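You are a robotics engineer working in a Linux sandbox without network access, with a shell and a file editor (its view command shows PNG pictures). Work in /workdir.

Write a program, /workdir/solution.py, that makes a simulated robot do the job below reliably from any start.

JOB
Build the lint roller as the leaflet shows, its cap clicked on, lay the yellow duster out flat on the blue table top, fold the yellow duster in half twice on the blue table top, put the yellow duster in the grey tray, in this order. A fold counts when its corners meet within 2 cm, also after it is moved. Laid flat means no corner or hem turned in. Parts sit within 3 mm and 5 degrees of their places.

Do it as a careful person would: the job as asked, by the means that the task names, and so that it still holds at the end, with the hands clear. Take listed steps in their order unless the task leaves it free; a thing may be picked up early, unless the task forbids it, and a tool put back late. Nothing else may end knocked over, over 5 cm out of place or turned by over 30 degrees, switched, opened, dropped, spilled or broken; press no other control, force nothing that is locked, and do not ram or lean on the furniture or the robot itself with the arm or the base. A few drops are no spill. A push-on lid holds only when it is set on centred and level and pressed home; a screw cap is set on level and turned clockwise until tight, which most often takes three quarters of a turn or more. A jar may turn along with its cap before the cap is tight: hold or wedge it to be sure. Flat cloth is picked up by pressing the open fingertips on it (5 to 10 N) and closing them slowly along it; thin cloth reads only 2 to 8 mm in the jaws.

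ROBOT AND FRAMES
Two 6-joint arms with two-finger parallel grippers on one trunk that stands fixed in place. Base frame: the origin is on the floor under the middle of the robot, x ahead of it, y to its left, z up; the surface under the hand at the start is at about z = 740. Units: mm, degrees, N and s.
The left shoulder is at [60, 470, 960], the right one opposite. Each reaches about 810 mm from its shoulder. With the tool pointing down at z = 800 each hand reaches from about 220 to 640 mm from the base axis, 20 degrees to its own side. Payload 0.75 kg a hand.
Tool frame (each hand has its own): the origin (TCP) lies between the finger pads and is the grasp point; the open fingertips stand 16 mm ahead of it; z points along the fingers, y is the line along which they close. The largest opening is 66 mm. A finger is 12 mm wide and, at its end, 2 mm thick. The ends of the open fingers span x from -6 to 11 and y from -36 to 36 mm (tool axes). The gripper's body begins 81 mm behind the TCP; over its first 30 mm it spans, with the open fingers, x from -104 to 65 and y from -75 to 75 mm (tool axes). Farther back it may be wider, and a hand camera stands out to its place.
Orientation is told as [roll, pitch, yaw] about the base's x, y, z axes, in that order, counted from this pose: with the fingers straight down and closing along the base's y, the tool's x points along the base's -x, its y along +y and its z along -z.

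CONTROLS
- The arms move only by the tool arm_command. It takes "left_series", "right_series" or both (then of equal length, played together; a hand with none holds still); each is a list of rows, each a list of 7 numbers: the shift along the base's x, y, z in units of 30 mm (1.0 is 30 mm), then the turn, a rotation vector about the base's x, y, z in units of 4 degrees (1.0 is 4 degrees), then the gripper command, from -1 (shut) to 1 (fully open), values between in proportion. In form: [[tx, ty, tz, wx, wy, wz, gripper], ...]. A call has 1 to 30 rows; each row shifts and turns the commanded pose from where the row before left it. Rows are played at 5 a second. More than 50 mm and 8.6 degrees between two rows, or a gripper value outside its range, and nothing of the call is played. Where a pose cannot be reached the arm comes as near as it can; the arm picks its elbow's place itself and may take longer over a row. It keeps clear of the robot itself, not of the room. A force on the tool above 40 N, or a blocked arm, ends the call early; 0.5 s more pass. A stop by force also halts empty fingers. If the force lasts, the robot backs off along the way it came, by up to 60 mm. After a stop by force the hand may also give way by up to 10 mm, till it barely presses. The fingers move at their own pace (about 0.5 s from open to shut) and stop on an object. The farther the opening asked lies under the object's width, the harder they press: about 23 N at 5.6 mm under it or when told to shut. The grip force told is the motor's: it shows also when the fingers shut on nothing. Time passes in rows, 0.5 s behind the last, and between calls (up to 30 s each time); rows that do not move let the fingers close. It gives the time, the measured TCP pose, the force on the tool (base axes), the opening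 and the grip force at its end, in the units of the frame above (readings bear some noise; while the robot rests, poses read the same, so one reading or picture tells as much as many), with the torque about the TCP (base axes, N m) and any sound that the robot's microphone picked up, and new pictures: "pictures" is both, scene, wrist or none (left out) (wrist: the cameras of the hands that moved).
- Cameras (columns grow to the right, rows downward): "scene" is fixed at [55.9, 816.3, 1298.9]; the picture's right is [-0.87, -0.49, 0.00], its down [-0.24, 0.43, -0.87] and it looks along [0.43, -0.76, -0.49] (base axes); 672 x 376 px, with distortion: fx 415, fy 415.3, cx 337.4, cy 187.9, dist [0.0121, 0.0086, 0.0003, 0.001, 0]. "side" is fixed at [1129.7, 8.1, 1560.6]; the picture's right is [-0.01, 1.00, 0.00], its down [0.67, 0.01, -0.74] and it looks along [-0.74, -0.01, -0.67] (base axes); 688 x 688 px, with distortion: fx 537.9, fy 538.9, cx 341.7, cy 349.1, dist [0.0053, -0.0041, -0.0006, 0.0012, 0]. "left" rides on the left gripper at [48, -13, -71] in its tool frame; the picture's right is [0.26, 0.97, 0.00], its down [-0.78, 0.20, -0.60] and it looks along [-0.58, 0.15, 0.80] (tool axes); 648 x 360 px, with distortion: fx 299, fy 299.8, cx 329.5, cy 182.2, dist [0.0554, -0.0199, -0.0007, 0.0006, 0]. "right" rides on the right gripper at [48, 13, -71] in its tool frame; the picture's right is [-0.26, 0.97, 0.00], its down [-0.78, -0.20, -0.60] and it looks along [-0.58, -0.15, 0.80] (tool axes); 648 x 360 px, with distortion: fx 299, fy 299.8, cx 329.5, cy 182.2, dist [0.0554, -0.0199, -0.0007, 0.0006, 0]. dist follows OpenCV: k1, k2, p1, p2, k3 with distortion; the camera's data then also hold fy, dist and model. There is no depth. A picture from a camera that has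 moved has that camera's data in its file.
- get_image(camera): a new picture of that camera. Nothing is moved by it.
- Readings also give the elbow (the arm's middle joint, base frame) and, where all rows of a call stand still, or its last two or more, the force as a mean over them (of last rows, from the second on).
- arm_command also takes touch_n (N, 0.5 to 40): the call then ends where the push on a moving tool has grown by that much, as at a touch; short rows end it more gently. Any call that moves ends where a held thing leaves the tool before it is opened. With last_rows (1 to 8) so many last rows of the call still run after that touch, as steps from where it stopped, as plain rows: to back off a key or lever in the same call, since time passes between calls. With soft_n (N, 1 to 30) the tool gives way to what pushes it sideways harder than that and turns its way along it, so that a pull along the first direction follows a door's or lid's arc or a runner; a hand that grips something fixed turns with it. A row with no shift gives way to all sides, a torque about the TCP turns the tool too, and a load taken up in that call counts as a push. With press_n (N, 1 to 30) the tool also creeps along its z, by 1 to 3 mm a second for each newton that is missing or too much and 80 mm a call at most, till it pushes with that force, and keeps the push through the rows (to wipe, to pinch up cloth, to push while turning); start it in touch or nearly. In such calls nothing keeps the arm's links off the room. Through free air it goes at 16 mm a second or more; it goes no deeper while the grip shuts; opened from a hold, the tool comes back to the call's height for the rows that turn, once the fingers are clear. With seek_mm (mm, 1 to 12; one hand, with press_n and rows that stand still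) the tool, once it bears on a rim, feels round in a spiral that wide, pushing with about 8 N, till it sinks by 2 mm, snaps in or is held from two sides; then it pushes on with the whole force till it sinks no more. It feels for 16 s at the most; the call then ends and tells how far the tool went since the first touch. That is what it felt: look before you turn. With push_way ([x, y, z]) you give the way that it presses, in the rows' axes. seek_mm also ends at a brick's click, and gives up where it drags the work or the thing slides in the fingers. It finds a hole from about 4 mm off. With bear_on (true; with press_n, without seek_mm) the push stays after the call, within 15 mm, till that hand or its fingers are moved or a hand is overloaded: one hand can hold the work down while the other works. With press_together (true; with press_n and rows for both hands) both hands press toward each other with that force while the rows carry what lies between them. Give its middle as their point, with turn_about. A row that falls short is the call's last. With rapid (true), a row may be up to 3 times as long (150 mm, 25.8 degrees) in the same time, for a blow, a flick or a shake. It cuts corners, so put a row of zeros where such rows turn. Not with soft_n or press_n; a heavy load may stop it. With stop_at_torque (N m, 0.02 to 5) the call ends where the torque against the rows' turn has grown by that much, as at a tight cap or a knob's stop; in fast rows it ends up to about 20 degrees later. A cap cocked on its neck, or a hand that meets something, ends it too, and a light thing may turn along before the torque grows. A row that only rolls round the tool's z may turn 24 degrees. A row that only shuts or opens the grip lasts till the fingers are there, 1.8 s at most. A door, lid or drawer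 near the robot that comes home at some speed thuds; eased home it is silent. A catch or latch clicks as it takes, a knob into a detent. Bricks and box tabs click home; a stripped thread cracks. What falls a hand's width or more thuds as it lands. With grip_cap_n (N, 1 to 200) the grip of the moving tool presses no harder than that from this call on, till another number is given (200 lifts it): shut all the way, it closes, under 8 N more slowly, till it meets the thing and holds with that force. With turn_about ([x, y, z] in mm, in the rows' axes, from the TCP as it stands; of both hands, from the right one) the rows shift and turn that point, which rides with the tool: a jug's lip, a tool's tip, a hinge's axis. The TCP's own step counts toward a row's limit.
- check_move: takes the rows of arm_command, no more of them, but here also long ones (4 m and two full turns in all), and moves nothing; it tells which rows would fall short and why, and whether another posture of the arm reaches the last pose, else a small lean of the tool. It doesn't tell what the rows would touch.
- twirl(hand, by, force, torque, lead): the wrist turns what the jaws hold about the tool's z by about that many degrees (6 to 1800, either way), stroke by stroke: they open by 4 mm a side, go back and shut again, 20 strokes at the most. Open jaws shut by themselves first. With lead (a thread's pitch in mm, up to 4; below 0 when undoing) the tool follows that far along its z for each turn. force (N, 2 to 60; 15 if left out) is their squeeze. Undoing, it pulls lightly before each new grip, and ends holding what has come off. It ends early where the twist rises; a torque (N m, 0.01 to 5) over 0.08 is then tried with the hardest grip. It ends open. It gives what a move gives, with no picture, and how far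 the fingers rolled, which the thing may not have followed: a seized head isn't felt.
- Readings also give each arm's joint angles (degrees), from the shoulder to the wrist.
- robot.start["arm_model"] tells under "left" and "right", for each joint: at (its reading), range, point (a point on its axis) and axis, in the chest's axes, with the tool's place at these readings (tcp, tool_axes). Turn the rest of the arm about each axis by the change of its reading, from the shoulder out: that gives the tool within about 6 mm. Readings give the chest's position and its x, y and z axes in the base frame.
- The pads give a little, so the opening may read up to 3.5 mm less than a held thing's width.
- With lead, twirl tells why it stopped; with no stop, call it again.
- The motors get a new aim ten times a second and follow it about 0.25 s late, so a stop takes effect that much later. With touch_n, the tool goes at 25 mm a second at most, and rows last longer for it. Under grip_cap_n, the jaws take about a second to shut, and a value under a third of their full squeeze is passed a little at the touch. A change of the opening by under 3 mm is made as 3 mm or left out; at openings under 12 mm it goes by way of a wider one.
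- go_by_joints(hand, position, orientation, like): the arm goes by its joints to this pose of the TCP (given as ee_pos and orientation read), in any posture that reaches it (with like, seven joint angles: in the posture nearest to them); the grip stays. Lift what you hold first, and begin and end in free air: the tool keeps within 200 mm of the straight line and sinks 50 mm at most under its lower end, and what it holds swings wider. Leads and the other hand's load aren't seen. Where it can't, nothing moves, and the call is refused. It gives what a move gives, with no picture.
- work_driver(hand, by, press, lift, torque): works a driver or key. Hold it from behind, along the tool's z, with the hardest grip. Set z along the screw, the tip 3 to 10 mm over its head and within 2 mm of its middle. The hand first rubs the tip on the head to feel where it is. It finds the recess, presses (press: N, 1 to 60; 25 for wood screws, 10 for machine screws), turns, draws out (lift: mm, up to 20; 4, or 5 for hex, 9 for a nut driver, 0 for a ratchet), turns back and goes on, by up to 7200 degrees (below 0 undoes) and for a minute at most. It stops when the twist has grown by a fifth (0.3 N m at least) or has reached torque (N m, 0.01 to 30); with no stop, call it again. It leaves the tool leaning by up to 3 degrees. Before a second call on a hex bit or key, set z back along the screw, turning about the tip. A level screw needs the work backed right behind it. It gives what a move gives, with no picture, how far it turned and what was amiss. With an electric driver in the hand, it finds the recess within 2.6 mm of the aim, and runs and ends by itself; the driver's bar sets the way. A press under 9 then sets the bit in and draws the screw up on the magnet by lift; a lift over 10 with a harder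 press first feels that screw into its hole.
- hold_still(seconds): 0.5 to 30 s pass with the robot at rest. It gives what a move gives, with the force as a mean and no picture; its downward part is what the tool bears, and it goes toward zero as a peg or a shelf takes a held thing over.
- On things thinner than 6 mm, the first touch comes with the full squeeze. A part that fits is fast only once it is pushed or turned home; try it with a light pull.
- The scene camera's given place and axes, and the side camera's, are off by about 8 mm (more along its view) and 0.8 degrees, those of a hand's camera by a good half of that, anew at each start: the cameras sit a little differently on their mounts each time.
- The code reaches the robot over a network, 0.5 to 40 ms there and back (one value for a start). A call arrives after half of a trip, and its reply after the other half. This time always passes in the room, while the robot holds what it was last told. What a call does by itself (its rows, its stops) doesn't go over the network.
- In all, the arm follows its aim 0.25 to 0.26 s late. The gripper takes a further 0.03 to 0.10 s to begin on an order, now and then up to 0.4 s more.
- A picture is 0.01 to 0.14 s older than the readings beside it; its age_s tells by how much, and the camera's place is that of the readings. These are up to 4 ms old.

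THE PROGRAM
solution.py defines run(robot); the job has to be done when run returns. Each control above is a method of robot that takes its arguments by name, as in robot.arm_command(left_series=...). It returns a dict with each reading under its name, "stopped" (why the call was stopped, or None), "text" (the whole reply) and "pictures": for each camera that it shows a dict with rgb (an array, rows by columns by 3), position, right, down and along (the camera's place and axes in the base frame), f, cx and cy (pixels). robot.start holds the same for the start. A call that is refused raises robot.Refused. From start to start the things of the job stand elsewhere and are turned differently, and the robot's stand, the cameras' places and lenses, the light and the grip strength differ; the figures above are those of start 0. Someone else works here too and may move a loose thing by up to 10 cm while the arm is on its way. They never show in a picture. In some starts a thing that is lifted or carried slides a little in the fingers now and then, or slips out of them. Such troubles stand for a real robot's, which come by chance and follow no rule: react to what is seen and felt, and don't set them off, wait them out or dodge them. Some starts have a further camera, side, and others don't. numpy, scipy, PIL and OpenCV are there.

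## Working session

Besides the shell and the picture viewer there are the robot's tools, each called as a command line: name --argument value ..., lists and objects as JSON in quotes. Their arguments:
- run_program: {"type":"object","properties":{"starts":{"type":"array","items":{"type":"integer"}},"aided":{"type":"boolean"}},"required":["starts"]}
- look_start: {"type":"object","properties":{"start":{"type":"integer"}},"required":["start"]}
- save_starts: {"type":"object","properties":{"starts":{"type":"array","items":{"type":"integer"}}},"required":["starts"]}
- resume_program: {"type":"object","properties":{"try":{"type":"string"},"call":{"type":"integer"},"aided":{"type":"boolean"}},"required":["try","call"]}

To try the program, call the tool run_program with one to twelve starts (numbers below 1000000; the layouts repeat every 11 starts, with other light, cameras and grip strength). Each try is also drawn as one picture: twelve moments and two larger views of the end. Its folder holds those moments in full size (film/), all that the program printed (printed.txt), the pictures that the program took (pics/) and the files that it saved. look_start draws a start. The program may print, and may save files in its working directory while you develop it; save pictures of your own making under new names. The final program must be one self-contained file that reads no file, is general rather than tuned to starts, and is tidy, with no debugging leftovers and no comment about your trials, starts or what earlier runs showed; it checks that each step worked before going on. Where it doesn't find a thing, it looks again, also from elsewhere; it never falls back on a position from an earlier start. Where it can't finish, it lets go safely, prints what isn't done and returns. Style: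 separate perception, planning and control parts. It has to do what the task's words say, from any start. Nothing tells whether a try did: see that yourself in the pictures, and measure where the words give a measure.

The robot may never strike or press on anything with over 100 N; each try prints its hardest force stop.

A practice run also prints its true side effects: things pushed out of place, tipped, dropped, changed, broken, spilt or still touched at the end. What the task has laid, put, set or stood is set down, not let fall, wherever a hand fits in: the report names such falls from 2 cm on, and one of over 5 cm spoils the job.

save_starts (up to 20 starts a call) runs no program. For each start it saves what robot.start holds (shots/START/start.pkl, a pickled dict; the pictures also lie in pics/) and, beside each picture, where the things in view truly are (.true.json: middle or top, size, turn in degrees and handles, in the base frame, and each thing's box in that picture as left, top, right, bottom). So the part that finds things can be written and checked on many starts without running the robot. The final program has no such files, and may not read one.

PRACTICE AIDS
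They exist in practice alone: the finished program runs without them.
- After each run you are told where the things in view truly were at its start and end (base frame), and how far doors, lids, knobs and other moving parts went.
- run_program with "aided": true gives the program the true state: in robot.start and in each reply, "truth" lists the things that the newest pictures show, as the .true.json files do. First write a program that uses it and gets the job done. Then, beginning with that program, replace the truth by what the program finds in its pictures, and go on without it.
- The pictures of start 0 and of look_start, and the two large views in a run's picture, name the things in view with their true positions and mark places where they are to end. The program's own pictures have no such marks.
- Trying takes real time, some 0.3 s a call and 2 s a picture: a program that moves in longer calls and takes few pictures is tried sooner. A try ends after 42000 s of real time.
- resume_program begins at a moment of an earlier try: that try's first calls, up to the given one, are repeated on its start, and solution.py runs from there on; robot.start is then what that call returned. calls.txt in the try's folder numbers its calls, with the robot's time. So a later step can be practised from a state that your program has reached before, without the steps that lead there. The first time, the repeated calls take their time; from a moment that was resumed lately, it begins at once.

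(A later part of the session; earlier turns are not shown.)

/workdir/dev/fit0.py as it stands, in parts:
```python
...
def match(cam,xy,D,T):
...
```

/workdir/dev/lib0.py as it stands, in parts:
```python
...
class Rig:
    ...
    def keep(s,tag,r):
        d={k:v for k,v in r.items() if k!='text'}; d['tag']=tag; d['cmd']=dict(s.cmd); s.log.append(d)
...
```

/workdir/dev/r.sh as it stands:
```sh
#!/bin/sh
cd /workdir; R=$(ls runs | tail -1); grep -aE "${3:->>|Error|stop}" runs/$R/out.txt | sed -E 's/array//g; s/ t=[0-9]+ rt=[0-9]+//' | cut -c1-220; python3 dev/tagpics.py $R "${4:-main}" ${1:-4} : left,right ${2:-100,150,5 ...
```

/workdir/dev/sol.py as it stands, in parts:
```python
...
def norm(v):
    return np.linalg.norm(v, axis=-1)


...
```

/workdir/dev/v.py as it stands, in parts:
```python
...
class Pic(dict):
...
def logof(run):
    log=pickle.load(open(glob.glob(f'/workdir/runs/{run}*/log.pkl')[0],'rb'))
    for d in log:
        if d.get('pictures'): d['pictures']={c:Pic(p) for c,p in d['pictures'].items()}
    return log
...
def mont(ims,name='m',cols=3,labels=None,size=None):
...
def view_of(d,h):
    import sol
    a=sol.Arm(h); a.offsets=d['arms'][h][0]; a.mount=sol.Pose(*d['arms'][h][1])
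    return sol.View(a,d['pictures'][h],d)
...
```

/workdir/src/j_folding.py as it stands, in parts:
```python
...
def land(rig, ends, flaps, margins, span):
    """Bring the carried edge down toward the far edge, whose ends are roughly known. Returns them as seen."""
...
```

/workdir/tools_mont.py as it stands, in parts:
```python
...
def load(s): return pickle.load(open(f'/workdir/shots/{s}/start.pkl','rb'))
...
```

```bash
cd /workdir; cat dev/v.py; cat dev/tagpics.py; cat dev/t70.py
```

```text
import pickle,cv2,numpy as np,glob,sys
class Pic(dict):
    def __getitem__(s,k):
        v=dict.__getitem__(s,k)
        return cv2.imdecode(v,1) if k=='rgb' and np.ndim(v)<3 else v
def logof(run):
    log=pickle.load(open(glob.glob(f'/workdir/runs/{run}*/log.pkl')[0],'rb'))
    for d in log:
        if d.get('pictures'): d['pictures']={c:Pic(p) for c,p in d['pictures'].items()}
    return log
def pics(log,cam=None):
    return [(i,c,p) for i,d in enumerate(log) for c,p in d.get('pictures',{}).items() if cam is None or c==cam or (isinstance(cam,tuple) and c in cam)]
def mont(ims,name='m',cols=3,labels=None,size=None):
    ims=[np.ascontiguousarray(i).copy() for i in ims]
    if size is None: size=(ims[0].shape[1],ims[0].shape[0])
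    ims=[cv2.resize(i,size,interpolation=cv2.INTER_AREA if i.shape[1]>size[0] else cv2.INTER_CUBIC) for i in ims]
    ims=[np.dstack([i]*3) if i.ndim==2 else i for i in ims]
    if labels is not None:
        for i,l in zip(ims,labels): cv2.putText(i,str(l),(5,20),0,0.6,(255,0,0),2)
    while len(ims)%cols: ims.append(np.zeros_like(ims[0]))
    m=np.vstack([np.hstack(ims[i:i+cols]) for i in range(0,len(ims),cols)])
    cv2.imwrite(f'/workdir/view/{name}.png',m[...,::-1])
def view_of(d,h):
    import sol
    a=sol.Arm(h); a.offsets=d['arms'][h][0]; a.mount=sol.Pose(*d['arms'][h][1])
    return sol.View(a,d['pictures'][h],d)
def draw(v,bodies,scale=3,crop=None,others=(),flats=False):
    import sol
    im=cv2.resize(v.rgb,None,fx=scale,fy=scale,interpolation=cv2.INTER_CUBIC)
    im=(255*(im/255.)**0.7).astype(np.uint8)
    for b,c in zip(bodies,[(255,0,0),(0,255,0),(0,0,255),(255,255,0),(255,0,255)]):
        p,_=sol.outline(v,b,others,flats)
        for u in v.project(b.pose.to_world(p)): cv2.circle(im,tuple(int(x) for x in (u+.5)*scale),1,c,-1)
    im=im[::-1,::-1]
    if crop: im=im[crop[1]*scale:crop[3]*scale,crop[0]*scale:crop[2]*scale]
    return im
def ck(path):
    import sol
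    st=pickle.load(open('/workdir/runs/'+path,'rb'))
    f=lambda x:(sol.Body(x[1],sol.Pose(*x[2])) if x[0]=='B' else sol.Pose(*x[1])) if isinstance(x,tuple) else x
    st['held']={h:f(b) for h,b in st['held'].items()}; st['bodies']={h:f(b) for h,b in st['bodies'].items()}; st['leaflet']=f(st['leaflet']); st['tray']=f(st['tray'])
    return st
np.set_printoptions(suppress=True,linewidth=200,precision=1)
def scatter(x,y,c,xr,yr,size=(760,170),step=None):
    im=np.full((size[1],size[0],3),255,np.uint8)
    f=lambda a,b:(int((a-xr[0])/(xr[1]-xr[0])*size[0]),int((yr[1]-b)/(yr[1]-yr[0])*size[1]))
    if step:
        for g in np.arange(np.ceil(yr[0]/step)*step,yr[1],step): cv2.line(im,f(xr[0],g),f(xr[1],g),(215,215,215)); cv2.putText(im,f'{g:.1f}',f(xr[0],g),0,.35,(0,0,0))
    for a,b,k in zip(x,y,c): cv2.circle(im,f(a,b),2,{'r':(255,0,0),'b':(0,0,255),'k':(0,0,0),'g':(0,160,0)}[k],-1)
    im[0]=0; im[:,0]=0
    return im
def film(runs,cams=('side',),after=32,cols=4,size=(380,320),crop=(130,250,510,570),sel=None):
    ims=[];lab=[]
    for r in runs:
        log=logof(r); P=[(log[i]['n'],c,p) for i,c,p in pics(log,cams) if log[i]['n']>after]
        if sel is not None: P=[P[k] for k in sel if -len(P)<=k<len(P)]
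        for n,c,p in P:
            im=np.asarray(p['rgb'])
            if c=='side': im=im[crop[1]:crop[3],crop[0]:crop[2]]
            elif c!='scene': im=im[::-1,::-1]
            ims.append(cv2.resize(im,size,interpolation=cv2.INTER_AREA)); lab.append(f'{r.split("start")[-1]}:{n}{c[0]}')
        while len(runs)>1 and len(ims)%cols: ims.append(np.zeros_like(ims[0])); lab.append('')
    mont(ims,cols=cols,labels=lab)
def sils(run,cols=5,size=(300,300),sel=None):
    fs=sorted(glob.glob(f'/workdir/runs/{run}/sil_*.png'),key=lambda f:int(f.split('sil_')[1].split('_')[0]))
    if sel is not None: fs=[f for f in fs if sel(int(f.split('sil_')[1].split('_')[0]),f)]
    return [cv2.resize(cv2.imread(f)[...,::-1],size,interpolation=cv2.INTER_AREA) for f in fs],[run.split('start')[-1]+':'+f.split('sil_')[1][:-4] for f in fs]
def side(run,ns=None,size=(300,300),after=33):
    log=logof(run); P=[(log[i]['n'],p) for i,c,p in pics(log,'side') if (log[i]['n'] in ns if ns else log[i]['n']>after)]
    return [cv2.resize(np.asarray(p['rgb'])[80:560,100:580],size,interpolation=cv2.INTER_AREA) for n,p in P],[f'{run.split("start")[-1]}:{n}' for n,p in P]
def cat(*parts,cols=5,name='m'): mont(sum((p[0] for p in parts),[]),name,cols,sum((p[1] for p in parts),[]))
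def wrist(run,ns=None,size=(300,230),tag=None,crop=(150,40,490,300)):
    log=logof(run); P=[(log[i]['n'],c,p) for i,c,p in pics(log,('left','right')) if (log[i]['n'] in ns if ns else tag in log[i]['tag'])]
    return [cv2.resize(np.asarray(p['rgb'])[::-1,::-1][crop[1]:crop[3],crop[0]:crop[2]],size,interpolation=cv2.INTER_AREA) for n,c,p in P],[f'{run.split("start")[-1]}:{n}{c[0]}' for n,c,p in P]
import re
def sil_at(run,pat,size=(300,300),kind='over'):
    ns=[(int(re.match(r'\[(\d+)',l).group(1)),l) for l in open(f'/workdir/runs/{run}/out.txt') if re.search(pat,l) and l[0]=='[']
    fs={int(f.split('sil_')[1].split('_')[0]):f for f in glob.glob(f'/workdir/runs/{run}/sil_*.png')}
    ims=[];lab=[]
    for n,l in ns:
        k=max(x for x in fs if x<=n); ims.append(cv2.resize(cv2.imread(fs[k])[...,::-1],size,interpolation=cv2.INTER_AREA)); lab.append(f'{run.split("start")[-1]}:{n} '+' '.join(l.split()[-2:])[:9]*('hem' in pat))
    return ims,lab
import sys,glob,re; sys.path.insert(0,'/workdir/dev')
from v import *
# usage: runglob tagregex cols [lo hi per run] [cams]
pat,key,cols=sys.argv[1],sys.argv[2],int(sys.argv[3]); sl=eval('np.s_['+(sys.argv[4] if len(sys.argv)>4 else ':')+']'); cams=(sys.argv[5] if len(sys.argv)>5 else 'left,right').split(',')
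ims=[];lab=[]
for d in sorted(glob.glob(f'/workdir/runs/{pat}')):
    log=logof(d.split('/')[-1]); got=[]
    for k in cams:
        got+=[(log[i]['n'],c,p) for i,c,p in pics(log,k) if re.search(key,log[i]['tag'])]
    for n,c,p in sorted(got,key=lambda g:g[0])[sl]:
        im=np.asarray(p['rgb']); im=(255*(im[::-1,::-1]/255.)**0.7).astype(np.uint8) if c in('left','right') else im[150:450,80:620] if c=='side' else im
        ims.append(im); lab.append(f'{d.split("start")[1]}:{n}{c[0]}')
if len(sys.argv)>6: x0,y0,x1,y1=eval(sys.argv[6]); ims=[i[y0:y1,x0:x1] for i in ims]; w=1620//cols; mont(ims,cols=cols,labels=lab,size=(w,w*(y1-y0)//(x1-x0))); sys.exit()
w=1620//cols; mont(ims,cols=cols,labels=lab,size=(w,w*5//9)); print(lab)
import glob,re
for d in sorted(glob.glob('runs/12[23]_*')):
    L=open(d+'/out.txt').read().split('\n'); st=None; out=''
    for l in L:
        l2=re.sub(r'^\[\d+\] t=\d+ rt=\d+ *','',l)
        if 'checkpoint flat' in l: st=1; out=d[-3:]
        if st==1:
            if 'drawn ahead' in l: out+=' DA'
            m=re.match(r'=FLAP (\w)\w+ (\[.*?\]) seen (\S+) \S+ w (\S+) h (\S+) moved (\[.*?\]) rel (.*)',l2)
            if m: out+=f' |{m[1]} {m[2]} s{m[3]} w{m[4]} {m[7].replace(".0","")}'
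            m=re.match(r'=RED (\w)\w+ (\S+) (\S+)',l2)
            if m: out+=f' {m[1]}{m[2]}'
            if l2.startswith('GAPS') and 'rel' in l2: out+=' G'+','.join(re.findall(r'\d+',l2)[:2])
            if 'checkpoint fold1' in l or 'anew' in l: print(out); st=None
```

```bash
cd /workdir; cat > dev/t83.py <<'E'
import glob,re,sys,numpy as np
np.set_printoptions(suppress=True,linewidth=200,precision=0)
def arr(s): return np.array([float(x) for x in re.findall(r'-?\d+\.?\d*',s)])
for d in sorted(glob.glob('runs/'+sys.argv[1])):
    try: L=open(d+'/out.txt').read().split('\n')
    except: continue
    st=None
    for l in L:
        n=re.match(r'\[(\d+)',l); l2=re.sub(r'^\[\d+\] t=\d+ rt=\d+ *','',l)
        m=re.search(r'(\[\[\d+, .*?\]\]) open',l2); C=np.array(eval(m[1])) if m else None
        if l2.startswith('FLAT?'): flat=C
        if 'checkpoint flat' in l:
            st=1; c=flat-flat.mean(0); idx={k:int((c[:,:2]@w).argmax()) for k,w in dict(NL=(-1,1),NR=(-1,-1),FL=(1,1),FR=(1,-1)).items()}
            out={s:f'{d[-3:]}:{n[1]:>4} {s} len {np.linalg.norm(flat[idx["F"+s],:2]-flat[idx["N"+s],:2]):.0f}' for s in 'LR'}; last={}
        if st!=1: continue
        if l2.startswith('far corner'):
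            p=re.findall(r'\[.*?\]|None',l2.split('->')[1])
            for s,q in zip('LR',p):
                if q!='None': last[s]=arr(q)
        if l2.startswith('landed'):
            p=[arr(q) for q in re.findall(r'\[[^\[\],]*?\]',l2)[:4]]; land={}
            for k,s in enumerate('LR'):
                F=C[idx['F'+s]]; land[s]=F
                out[s]+=f' | seen{last[s]-F[:2] if s in last else None} tips{p[k]-[*F[:2],740]} top{C[idx["N"+s]]-[*F[:2],740]}'
        m=re.match(r'=RED (\w)\w+ (\S+) (\S+)',l2)
        if m: out[m[1].upper()]+=f' r{m[2]}/{m[3][1:4]}'
        if C is not None and re.match('=SWEPT|=IRON|swept|ironed|=FOLD1|RECT .350.0, 175',l2):
            for s in 'LR': out[s]+=f' {l2[1]}{C[idx["N"+s]]-C[idx["F"+s]]}b{C[idx["F"+s],0]-land[s][0]}'
        if 'checkpoint fold1' in l or 'anew' in l:
            for s in sys.argv[2]: print(re.sub(r'\[ +','[',re.sub(r' +',' ',out[s].replace('. ',' ').replace('.]',']'))))
            st=None
E
python3 dev/t83.py '137_*' L; echo; python3 dev/t83.py '137_*' R; echo; python3 dev/t83.py '12[23]_*' L; echo;  python3 dev/t83.py '12[23]_*' R; grep -n "def iron" -A16 src_bak_133/j_folding.py; grep -n "iron(" -B3 -A3 src_bak_133/j_folding.py | tail -12; grep -n "def landing_line" -A14 src/e_planning.py
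```

```text
136: 734 L len 346 | seen[2 5] tips[-24 -16 12] top[-25 1 23] r33.5/.09 S[-2 -2 2]b3 I[-1 -2 2]b1 I[0 -2 2]b2
137:1351 L len 345 | seen[9 -5] tips[-22 -27 6] top[-29 -19 9] r26.0/.03 S[-10 -17 35]b3 I[26 -12 2]b1 I[28 -13 2]b0
138: 818 L len 347 | seen[13 3] tips[-18 -22 10] top[-31 -14 9] r23.5/.04 | seen[13 4] tips[-20 -22 10] top[-33 -14 10] r20.5/.03 S[-15 -17 14]b1 I[4 -19 9]b0 I[2 -20 11]b0
139: 747 L len 330 | seen[20 29] tips[-14 7 10] top[-19 23 18] r20.5/.07 S[23 21 7]b4 I[25 26 0]b1 I[27 25 0]b-5
140: 653 L len 341 | seen[6 15] tips[-23 -7 11] top[-24 -2 11] r22.0/.03 | seen[10 12] tips[-26 -11 12] top[-27 -5 12] r20.5/.03 S[30 -10 -8]b11 I[37 -8 -2]b4 I[36 -9 -5]b4
140:1276 L len 343 | seen[5 4] tips[-22 -17 12] top[-22 -17 32] r35.0/.08 | seen[2 5] tips[-22 -17 11] top[-21 -17 31] r34.5/.09 S[-4 -7 2]b12 I[-4 -7 2]b12 I[-4 -8 3]b9
141: 746 L len 351 | seen[8 -1] tips[-20 -21 9] top[-23 -3 8] r29.0/.07 S[0 -7 16]b19 I[11 -8 9]b14 I[11 -9 8]b12
141:1235 L len 354 | seen[6 -6] tips[-23 -27 10] top[-26 -18 20] r28.5/.05 S[20 -20 8]b3 I[37 -15 0]b0 I[37 -15 0]b-3
141:1579 L len 345 | seen[0 -2] tips[-25 -26 12] top[-38 -17 4] r26.0/.05 | seen[3 -1] tips[-28 -24 6] top[-42 -18 2] r22.5/.07 S[-43 -13 3]b12 I[17 -19 0]b6 I[21 -20 0]b7
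142: 858 L len 344 | seen[15 8] tips[-18 -16 10] top[-24 -24 22] r23.0/.15 | seen[13 5] tips[-23 -18 8] top[-29 -27 20] r21.0/.04 S[0 -20 10]b1 I[3 -18 4]b-1 I[2 -21 2]b-2
142:1433 L len 351 | seen[-1 8] tips[-27 -12 10] top[-33 -21 28] rNone/.00 | seen[5 6] tips[-22 -13 11] top[-28 -22 29] r16.5/.13 | seen[6 7] tips[-37 -12 10] top[-43 -21 28] r17.5/.14 S[-36 -33 26]b-2 I[-28 -40 5]b-1 I[-15 -33 6]b1
143: 654 L len 345 | seen[4 10] tips[-25 -16 13] top[-23 -8 24] r24.5/.03 | seen[7 10] tips[-23 -14 10] top[-21 -7 21] r10.5/.11 | seen[6 9] tips[-39 -21 12] top[-37 -13 23] r47.0/.06
143: 843 L len 346 | seen[2 0] tips[-31 -21 10] top[-29 -21 11] r25.0/.12 S[-10 -14 16]b2 I[-1 -11 16]b0 I[2 -8 11]b-1
144:1022 L len 353 | seen[-3 4] tips[-29 -16 10] top[-24 -15 22] rNone/.02 S[-54 -18 19]b-2 I[-57 -19 7]b-4 I[-53 -21 4]b-5
144:1458 L len 352 | seen[-4 3] tips[-37 -21 10] top[-33 -15 9] rNone/.01 S[-50 -13 4]b12 I[31 -18 6]b12 I[31 -17 4]b9
146:1240 L len 339 | seen[4 9] tips[-35 -13 11] top[-33 9 23] r20.0/.05 | seen[-3 12] tips[-39 -13 12] top[-38 9 24] r4.0/.04 | seen[-0 11] tips[-52 -16 12] top[-52 6 24] r2.5/.05 S[-1 -1 9]b-6 I[-4 -5 4]b-7 I[-5 -7 2]b-9
147: 772 L len 347 | seen[0 -4] tips[-32 -29 11] top[-34 -29 10] r21.0/.14 S[-15 -24 11]b0 I[-5 -17 13]b0 I[-1 -15 10]b-7
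147:1185 L len 353 | seen[11 -1] tips[-18 -25 11] top[-20 -24 10] r29.0/.10 S[-9 -18 14]b5 I[-7 -15 16]b6 I[-3 -14 12]b4

136: 734 R len 343 | seen[-3 -1] tips[-30 19 11] top[-36 7 33] r32.0/.14 S[-12 5 11]b1 I[-10 5 11]b2 I[-12 6 10]b-2
137:1351 R len 353 | seen[8 -0] tips[-17 11 10] top[-22 10 26] r32.0/.12 S[-10 16 27]b7 I[8 -2 0]b5 I[7 -1 0]b5
138: 818 R len 345 | seen[8 -4] tips[-26 8 10] top[-27 -10 20] r12.0/.06 | seen[8 -4] tips[-38 11 11] top[-39 -7 21] r11.5/.06 S[-10 -4 -1]b0 I[5 0 2]b2 I[4 -1 2]b3
139: 747 R len 348 | seen[-0 1] tips[-30 13 10] top[-31 9 8] r32.0/.13 S[-21 4 19]b4 I[-20 4 20]b4 I[-21 4 17]b7
140: 653 R len 349 | seen[1 -2] tips[-30 16 10] top[-26 14 35] r29.0/.12 | seen[4 -0] tips[-26 18 9] top[-23 15 34] r28.0/.12 S[4 2 0]b2 I[5 1 1]b1 I[5 1 1]b-3
140:1276 R len 345 | seen[2 -10] tips[-18 -3 11] top[-15 -15 22] r32.0/.07 | seen[5 -10] tips[-20 1 10] top[-18 -11 21] r29.5/.04 S[-4 -9 0]b7 I[-3 -8 1]b8 I[-2 -4 1]b11
141: 746 R len 343 | seen[-4 -8] tips[-27 5 10] top[-22 8 29] r36.0/.14 S[-5 -7 -6]b3 I[-7 -7 -4]b2 I[-8 -9 -3]b5
141:1235 R len 351 | seen[-14 -9] tips[-44 -1 10] top[-40 2 29] rNone/.00 S[5 2 1]b7 I[16 -2 0]b5 I[14 -3 0]b6
141:1579 R len 350 | seen[-15 -7] tips[-44 9 9] top[-39 4 27] rNone/.0 | seen[-10 -10] tips[-40 8 11] top[-34 3 29] rNone/.00 S[-70 -8 14]b22 I[9 -3 19]b20 I[10 -3 18]b18
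142: 858 R len 352 | seen[-2 -4] tips[-36 10 10] top[-45 -10 19] r14.0/.06 | seen[8 -4] tips[-35 8 10] top[-45 -13 19] r13.0/.10 S[-22 -14 -1]b5 I[-23 -16 -1]b5 I[-20 -9 -3]b1
142:1433 R len 339 | seen[16 2] tips[-20 8 11] top[-30 -13 18] r7.5/.05 | seen[22 -2] tips[-28 5 11] top[-39 -15 19] rNone/.00 | seen[24 3] tips[-26 12 11] top[-36 -9 18] r9.0/.05 S[-68 -9 -4]b26 I[15 5 15]b26 I[12 3 17]b27
143: 654 R len 349 | seen[-11 -5] tips[-36 8 11] top[-33 4 9] r20.0/.10 | seen[-6 -1] tips[-43 12 12] top[-41 7 10] r19.0/.10 | seen[-5 -0] tips[-45 14 11] top[-42 9 9] r18.0/.11
143: 843 R len 340 | seen[6 -11] tips[-27 3 10] top[-24 -13 19] r21.5/.12 S[-5 -12 -12]b5 I[-3 -9 0]b8 I[-5 -7 0]b12
144:1022 R len 350 | seen[-12 -2] tips[-37 11 11] top[-29 -12 19] rNone/.00 S[-8 -13 16]b22 I[18 -6 7]b20 I[19 -6 2]b18
144:1458 R len 353 | seen[-2 0] tips[-33 19 11] top[-28 19 37] r28.5/.19 S[-37 3 25]b13 I[7 1 0]b14 I[6 1 0]b13
146:1240 R len 346 | seen[-10 -12] tips[-44 -2 9] top[-37 0 29] r17.5/.09 | seen[-10 -8] tips[-52 1 10] top[-45 3 31] r15.5/.12 | seen[-12 -10] tips[-54 -0 11] top[-48 2 32] r15.5/.08 S[-38 -12 0]b3 I[-43 -16 0]b9 I[-22 -8 1]b13
147: 772 R len 349 | seen[2 -6] tips[-32 11 10] top[-35 7 25] r27.0/.14 S[-5 0 4]b0 I[-5 -2 1]b-1 I[-6 -2 0]b2
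147:1185 R len 345 | seen[1 -14] tips[-28 -2 11] top[-26 -19 23] r24.5/.04 S[-5 -13 -8]b3 I[-8 -12 -7]b3 I[-9 -10 -4]b6

100: 541 L len 349 | seen[-1 1] tips[-36 -16 11] top[-33 -8 10] r23.0/.14 S[-14 -13 18]b3 I[-6 -12 15]b5 I[-3 -11 12]b4 I[-3 -11 12]b4
101: 728 L len 348 | seen[1 -2] tips[-28 -21 10] top[-30 -1 25] r12.5/.06 | seen[6 -3] tips[-39 -23 11] top[-41 -2 24] r17.5/.06 S[-13 -4 5]b-4 I[-10 -3 4]b-4 I[-8 -4 5]b-3 I[-8 -3 5]b-5
106:1025 L len 354 | seen[12 -7] tips[-25 -18 8] top[-29 -17 7] r31.5/.04 | seen[5 0] tips[-22 -17 10] top[-26 -16 10] r27.5/.09 | seen[10 -4] tips[-22 -18 9] top[-26 -18 8] r25.5/.12 | seen[11 -6] tips[-25 -22 8] top[-29 -21 8] r24.5/.11 S[-22 -16 5]b30 I[-15 -11 8]b8 I[-14 -12 7]b-22 I[-16 -15 6]b-40
107: 645 L len 343 | seen[10 11] tips[-26 -8 6] top[-26 -2 10] r24.0/.07 S[-1 7 0]b5 I[0 6 0]b12 I[0 6 1]b13 I[0 7 1]b13
108: 964 L len 337 | seen[4 -3] tips[-26 -28 11] top[-27 -27 34] r30.0/.13 S[4 -8 0]b2 I[5 -7 0]b2 I[4 -4 1]b3 I[4 -4 0]b1
112: 664 L len 344 | seen[0 -2] tips[-31 -18 5] top[-31 -4 16] r25.0/.03 S[7 -9 -6]b2 I[8 -7 -4]b4 I[8 -7 -5]b4
113: 695 L len 346 | seen[-9 -1] tips[-43 -22 11] top[-41 -15 27] r6.5/.09 | seen[3 -4] tips[-47 -25 10] top[-44 -18 27] rNone/.01 S[6 -16 -1]b1 I[9 -13 -2]b2 I[10 -10 -1]b-1
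114: 532 L len 344 | seen[5 -5] tips[-30 -21 10] top[-32 -21 10] r27.5/.19 S[-16 -15 11]b2 I[-9 -10 10]b-1 I[-9 -9 10]b-3
116: 940 L len 345 | seen[13 2] tips[-13 -17 10] top[-24 -10 24] r22.0/.12 | seen[9 6] tips[-28 -14 10] top[-39 -8 24] r52.0/.05 | seen[21 1] tips[12 -19 8] top[1 -12 22] r35.5/.02
117: 686 L len 352 | seen[9 -5] tips[-19 -22 10] top[-22 -4 12] r38.5/.06 | seen[6 -2] tips[-17 -21 10] top[-20 -4 12] r42.5/.09 S[-5 -7 6]b25 I[-4 -5 6]b3 I[-2 -3 2]b-23
118: 803 L len 345 | seen[-6 15] tips[-33 -4 12] top[-33 -1 14] r9.0/.03 | seen[6 14] tips[-43 -2 8] top[-43 1 9] rNone/0.0 S[5 -9 9]b8 I[8 -16 8]b11 I[16 -27 -6]b11
119: 907 L len 343 | seen[13 0] tips[-19 -14 10] top[-21 -1 9] r28.0/.15 | seen[11 3] tips[-21 -12 8] top[-23 1 6] r27.0/.15 S[2 2 7]b16 I[2 0 3]b24 I[2 1 3]b23
120: 692 L len 339 | seen[5 14] tips[-26 -6 10] top[-32 -2 21] r26.0/.08 | seen[4 15] tips[-28 -5 11] top[-33 -1 23] r27.0/.07 S[-4 -1 6]b-2 I[-2 0 2]b0 I[-2 1 1]b-3
121: 677 L len 352 | seen[1 -1] tips[-31 -21 11] top[-30 -11 11] r27.0/.12 | seen[1 -0] tips[-29 -24 11] top[-28 -15 11] r27.5/.16 S[-7 -8 17]b1 I[-2 -7 12]b-1 I[-1 -7 11]b0

100: 541 R len 343 | seen[-2 0] tips[-38 16 11] top[-35 4 13] r23.0/.13 S[-2 -2 2]b8 I[-1 -3 1]b8 I[0 -3 2]b7 I[0 -4 3]b8
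101: 728 R len 352 | seen[7 0] tips[-19 14 11] top[-20 12 29] r32.5/.13 | seen[10 -4] tips[-17 10 8] top[-18 8 26] r29.0/.14 S[1 0 9]b11 I[2 -1 8]b11 I[3 -1 7]b13 I[3 -1 7]b14
106:1025 R len 345 | seen[2 -2] tips[-32 15 11] top[-35 3 11] r20.0/.12 | seen[3 -6] tips[-34 12 10] top[-37 -1 10] r19.0/.12 | seen[-14 -6] tips[-51 12 11] top[-54 0 11] r4.5/.06 | seen[-2 -9] tips[-58 9 9] top[-61 -3 10] rNone/.00 S[-10 1 10]b0 I[-2 -1 3]b-15 I[-3 -2 3]b-19 I[-3 -4 5]b-22
107: 645 R len 355 | seen[-2 -1] tips[-33 21 11] top[-32 4 9] r30.5/.14 S[-12 6 16]b1 I[-4 5 13]b1 I[-3 5 12]b3 I[-3 5 12]b6
108: 964 R len 350 | seen[-4 -6] tips[-36 10 10] top[-33 -4 12] r27.5/.18 S[-3 -3 14]b1 I[1 -4 5]b2 I[1 -4 5]b3 I[2 -4 5]b3
112: 664 R len 349 | seen[5 -2] tips[-21 16 11] top[-20 7 23] r30.5/.14 S[-2 3 2]b2 I[0 1 2]b0 I[1 2 1]b3
113: 695 R len 341 | seen[5 -10] tips[-29 7 9] top[-22 1 23] r25.0/.15 | seen[3 -11] tips[-30 8 11] top[-23 3 26] r25.5/.14 S[2 -4 0]b5 I[1 -3 0]b8 I[1 -4 0]b8
114: 532 R len 352 | seen[5 -4] tips[-34 13 11] top[-37 1 20] r22.0/.09 S[-15 -2 -3]b2 I[-6 0 1]b3 I[-3 0 2]b4
116: 940 R len 331 | seen[5 -2] tips[-24 20 11] top[-31 22 21] r32.0/.14 | seen[6 -2] tips[-19 21 10] top[-26 24 20] r31.5/.13 | seen[4 -3] tips[-20 20 11] top[-26 22 21] r32.0/.14
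117: 686 R len 350 | seen[1 -3] tips[-28 16 11] top[-30 13 30] r31.5/.14 | seen[-1 -2] tips[-26 16 11] top[-27 14 31] r31.5/.14 S[1 1 1]b3 I[0 0 2]b-12 I[0 -1 2]b-28
118: 803 R len 348 | seen[-1 0] tips[-31 19 11] top[-29 8 35] r32.0/.14 | seen[-2 0] tips[-28 20 10] top[-27 9 35] r32.0/.13 S[2 -3 1]b0 I[2 -4 2]b0 I[2 -4 2]b0
119: 907 R len 340 | seen[-2 -8] tips[-34 10 10] top[-32 7 37] r31.5/.12 | seen[-3 -6] tips[-31 11 8] top[-28 8 36] r29.5/.11 S[-4 3 13]b2 I[-3 2 11]b3 I[-3 1 9]b4
120: 692 R len 355 | seen[13 6] tips[-20 22 11] top[-30 11 7] r32.5/.11 | seen[10 6] tips[-16 21 10] top[-26 10 6] r31.0/.11 S[-12 6 14]b3 I[-10 3 14]b1 I[-8 3 13]b2
121: 677 R len 349 | seen[-3 -4] tips[-35 12 11] top[-33 -1 9] r31.5/.08 | seen[-7 -5] tips[-35 10 10] top[-32 -3 9] r31.0/.10 S[-19 -2 18]b2 I[-12 -3 17]b3 I[-12 -2 17]b0
82:def iron(rig, stops, way):
83-    """Stroke the cloth flat along a way: one fingertip of each hand holds it while the other slides off its edge."""
84-    poses = {hand: tips_at(place.p, heeled(way, 3) @ place.R) for hand, place in stops.items()}
85-    rig.move_all({hand: pose.shifted(45 * UP) for hand, pose in poses.items()}, rest=3, opening=SHUT)
86-    touch_down(rig, poses)
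87-    rig.move_all({hand: rig.pose(hand).shifted(at_height(25 * way, 0)) for hand in stops}, 2,
88-                 rest=0, opening=50, gradually=True, **PRESS)
89-    note(f'  ironed {[rig.tips(h) for h in stops]}') #D
90-    unload(rig, stops, PRESS)
91-    bring_to_height(rig, stops, 60)
92-    gaps(rig,'=IRON') #D
93-
94-
95-def fold(rig, centre, layers):
96-    """Carry the near edge of the duster over onto its far edge. Returns the middle of the folded duster."""
97-    corners = look_at_rectangle(rig, centre, (CLOTH_SIZE, CLOTH_SIZE / layers))
98-    line, flaps, margins = take_edge(rig, end_of(corners, -side_along(corners, toward(0))), layers)
82:def iron(rig, stops, way):
83-    """Stroke the cloth flat along a way: one fingertip of each hand holds it while the other slides off its edge."""
84-    poses = {hand: tips_at(place.p, heeled(way, 3) @ place.R) for hand, place in stops.items()}
85-    rig.move_all({hand: pose.shifted(45 * UP) for hand, pose in poses.items()}, rest=3, opening=SHUT)
--
111-    gaps(rig,'=SWEPT') #D
112-    for inset in (12, 24):
113-        stops = edge._replace(span=edge.span - 2 * inset).stops(way, [(-42, 3)])
114:        iron(rig, {hand: stops[hand][0] for hand in HANDS}, way)
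115-    park(rig)
116-    return edge.centre - CLOTH_SIZE / 4 * way
117-
485:def landing_line(ends, flaps, margins, span):
486-    """Where to set down a carried edge so that its corners come to lie on the ends of the far edge."""
487-    way = toward(line_through(ends).angle - 90)
488-    line = line_through({hand: ends[hand] - flaps[hand] * way for hand in HANDS})
489-    # Where the right end is a fold, only the corners on the left have to meet.
490-    spare = np.clip(line.span - span - sum(margins.values()), 0, 12)
491-    inset = margins["left"] + (spare / 2 + STAGGER if span > CLOTH_SIZE / 2 else 0)
492-    return Line(line.end("left") - (inset + span / 2) * toward(line.angle), line.angle, span)
493-
494-
495-def plan_draw_back(scene, arms, line, way):
496-    """The least height at which to draw a held edge back so that it can be laid on the far edge, and the ease of that."""
497-    scene, options = copy(scene), []
498-    scene.arms = {}
499-    for height, far in FAR_EDGES.items():
```

```bash
cd /workdir/dev; cat > t84.py <<'E'
from v import *
import pickle,os
from multiprocessing import Pool
def one(s):
    log=logof(f'137_start{s}'); keep={}
    for d in log:
        if d.get('pictures'):
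            e={k:v for k,v in d.items() if k!='kw'}; e['pictures']={c:dict(dict.items(p)) for c,p in d['pictures'].items()}
            pickle.dump(e,open(f'/tmp/c/{s}_{d["n"]}.pkl','wb')); keep[d['n']]=(d['tag'],list(d['pictures']))
    pickle.dump(keep,open(f'/tmp/c/{s}_index.pkl','wb'))
os.makedirs('/tmp/c',exist_ok=True); Pool(2).map(one,range(136,148))
E
time python3 t84.py; cat > q.py <<'E'
from v import *
def call(s,n):
    d=pickle.load(open(f'/tmp/c/{s}_{n}.pkl','rb')); d['pictures']={c:Pic(p) for c,p in d['pictures'].items()}; return d
def index(s): return pickle.load(open(f'/tmp/c/{s}_index.pkl','rb'))
def pic(s,n,crop=None):
    c,p=list(call(s,n)['pictures'].items())[0]; im=np.asarray(p['rgb'])
    if c in('left','right'): im=im[::-1,::-1]
    im=(255*(im/255.)**0.75).astype(np.uint8)
    return im[crop[1]:crop[3],crop[0]:crop[2]] if crop else im
def vw(s,n): d=call(s,n); return view_of(d,list(d['pictures'])[0])
def shows(pairs,cols=3,crop=None,size=None): mont([pic(s,n,crop) for s,n in pairs],cols=cols,labels=[f'{s}:{n}' for s,n in pairs],size=size)
E
python3 -c "
from q import *
shows([(137,1423),(139,819),(140,746),(141,1313),(141,1669),(144,1521),(136,809),(143,913),(142,930),(144,1087),(142,1540),(141,814)],size=(540,300))"
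```

```text
real	0m1.057s
user	0m1.601s
sys	0m0.312s
```

View /workdir/view/m.png

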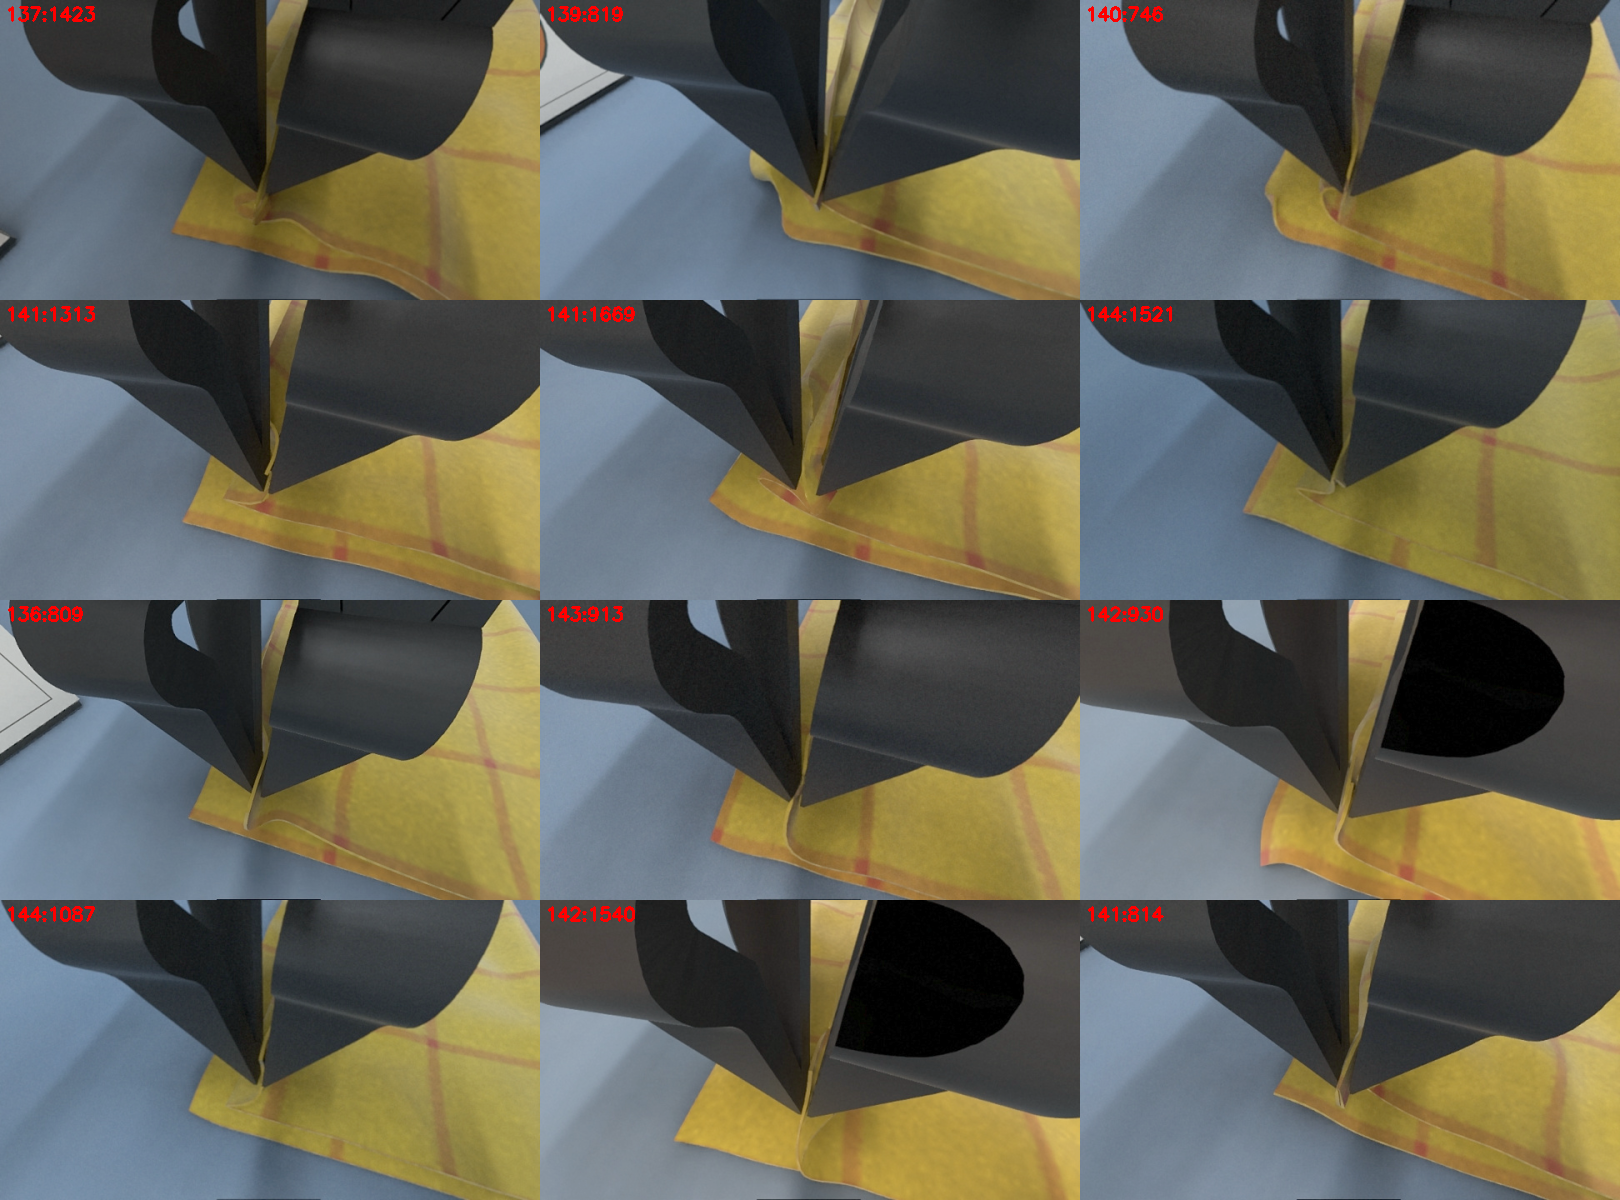

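```bash
cd /workdir/dev; grep -A200 "DONE 3" ../runs/137_start143/out.txt | grep -E "GAPS|=TOP|=CHECK|scooped|INTRAY|ironed|slid|FINAL" | sed -E 's/ t=[0-9]+ rt=[0-9]+//; s/ open.*//' | cut -c1-190 | head -40; grep -h "=RED" ../runs/137_start14[67]/out.txt | cut -c1-70; python3 -c "
from q import *
shows([(138,911),(142,947),(142,1541),(141,1314),(141,1670),(144,1088),(143,764),(143,763),(139,820),(136,810),(143,914),(140,1373)],size=(540,300))"
```

```text
[1118] GAPS [1. 4. 4. 7. 8. 9.] rel [[0, 2, 5], [-4, 0, -2], [3, -4, -1], [0, 2, -2]]
[1120] =CHECK 4 13 juts [ 8.6 -0. ] whole 0.93 [444.6  27.6]
[1121] GAPS [1. 4. 4. 7. 8. 9.] rel [[0, 2, 5], [-4, 0, -2], [3, -4, -1], [0, 2, -2]]
[1129]   corner slid [ 385.8 -112.7  744.3] [ 386. -115.  745.]
[1130] slid [[300, -24, 751], [302, -29, 744], [307, -22, 744], [299, -23, 743]]
[1130] GAPS [1. 5. 7. 7. 8. 9.] rel [[-2, 0, 6], [0, -4, -2], [5, 2, -2], [-3, 2, -2]]
[1140] GAPS [1. 4. 6. 7. 8. 8.] rel [[-2, 0, 6], [0, -4, -2], [5, 2, -1], [-3, 1, -2]]
[1158] scooped 3.6 [[278, -59, 753], [281, -59, 743], [283, -51, 744], [275, -56, 741]]
[1158] GAPS [3. 4. 7. 8. 9. 9.] rel [[-1, -3, 8], [2, -3, -2], [4, 5, -1], [-4, 0, -4]]
[1165] GAPS [ 4.  4.  7.  8.  9. 10.] rel [[-2, -3, 6], [2, -3, -1], [4, 5, -1], [-4, 0, -4]]
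[1182] scooped 3.8 [[262, -88, 750], [266, -84, 743], [266, -76, 744], [259, -85, 741]]
[1182] GAPS [ 4.  6.  7.  8. 11. 13.] rel [[-1, -5, 6], [3, -1, -2], [3, 7, 0], [-4, -2, -4]]
[1189] GAPS [ 5.  6.  7.  8. 11. 13.] rel [[-1, -5, 6], [3, -1, -1], [3, 7, 0], [-4, -1, -4]]
[1206] scooped 10.3 [[266, -92, 753], [266, -86, 744], [266, -78, 745], [259, -87, 742]]
[1206] GAPS [ 6.  7.  8.  9. 11. 14.] rel [[2, -6, 7], [2, 0, -2], [2, 8, -1], [-5, -1, -4]]
[1209] GAPS [ 4.  9. 11. 12. 16. 19.] rel [[-6, -10, 7], [4, 2, -2], [6, 5, -1], [-5, 2, -4]]
[1216] GAPS [ 4.  8. 10. 12. 16. 19.] rel [[-6, -10, 6], [4, 2, -2], [6, 5, -1], [-4, 2, -4]]
[1216] INTRAY [[-78.0, -98.0], [91.0, -81.0], [88.0, 86.0], [-103.0, 79.0]]
[1216] =TOP [-100.4   60.8] juts [16.9 -0. ] whole 1.0
[1226]   ironed [(array([ 302.5, -336. ,  750.7]), array([ 293.3, -335.5,  749. ]))]
[1233] GAPS [ 4.  9.  9. 12. 14. 18.] rel [[-6, -8, 3], [4, 2, -1], [6, 5, 0], [-5, 1, -3]]
[1238] GAPS [ 4.  9.  9. 12. 14. 18.] rel [[-6, -8, 3], [4, 2, -1], [6, 5, 0], [-5, 1, -3]]
[1238] INTRAY [[-74.0, -98.0], [97.0, -82.0], [89.0, 89.0], [-100.0, 76.0]]
[1238] =TOP [-99.7  60.8] juts [14.7 -0. ] whole 1.0
[1246]   corner slid [ 366.1 -336.1  749. ] [ 363.5 -337.   749. ]
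[1247] slid [[307, -272, 754], [318, -272, 749], [321, -271, 749], [311, -271, 746]]
[1247] GAPS [ 3.  4.  7. 10. 11. 14.] rel [[-7, 0, 4], [4, 0, 0], [7, 0, 0], [-3, 0, -4]]
[1257] GAPS [ 1.  7.  8. 10. 17. 18.] rel [[-10, -4, 4], [6, 1, -1], [6, 1, 2], [-2, 1, -5]]
[1257] INTRAY [[-84.0, -47.0], [89.0, -52.0], [103.0, 121.0], [-88.0, 127.0]]
[1257] =TOP [-88.7 112.7] juts [12.8 -0. ] whole 1.0
[1259] =CHECK 4 11 juts [12.8 -0. ] whole 1.0 [ 297.3 -277.3]
[1260] GAPS [ 1.  7.  8. 10. 17. 18.] rel [[-10, -4, 4], [6, 1, -1], [6, 1, 2], [-2, 1, -5]]
[1261] =FINAL [[303, -276, 756], [319, -271, 751], [320, -271, 754], [312, -271, 747]]
[1261] GAPS [ 1.  7.  8. 10. 17. 18.] rel [[-10, -4, 4], [6, 1, -1], [6, 1, 2], [-2, 1, -5]]
[1266] GAPS [ 1.  7.  8. 10. 17. 18.] rel [[-10, -4, 4], [6, 1, -1], [6, 1, 2], [-2, 1, -5]]
[1266] INTRAY [[-83.0, -47.0], [89.0, -52.0], [103.0, 121.0], [-87.0, 126.0]]
[1276]   corner slid [ 416.5 -399.4  748.9] [ 415.7 -399.7  748. ]
[1277] slid [[303, -310, 751], [319, -302, 751], [320, -302, 752], [310, -301, 745]]
[1277] GAPS [ 1.  9. 10. 11. 18. 19.] rel [[-10, -6, 1], [6, 2, 1], [7, 2, 2], [-3, 3, -5]]
[1309] t=1980 rt=6951   =RED left 20.0 0.057 flap 40.8 miss -1.0 lat
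[1310] t=1981 rt=6954   =RED right 17.5 0.097 flap 31.8 miss 6.9 lat
[1325] t=1999 rt=7003   =RED left 4.0 0.047 flap 38.3 miss 17.0 lat
[1326] t=2000 rt=7005   =RED right 15.5 0.124 flap 40.8 miss 1.5 lat
[1341] t=2018 rt=7050   =RED left 2.5 0.052 flap 54.3 miss 2.4 lat
[1342] t=2019 rt=7053   =RED right 15.5 0.085 flap 42.8 miss 1.0 lat
[844] t=1159 rt=3571   =RED left 21.0 0.147 flap 32.8 miss 4.8 lat
[845] t=1160 rt=3577   =RED right 27.0 0.143 flap 33.3 miss -1.7 lat
[1260] t=1766 rt=5977   =RED left 29.0 0.103 flap 30.8 miss 0.0 lat
[1261] t=1767 rt=5979   =RED right 24.5 0.047 flap 30.3 miss 4.2 lat
```

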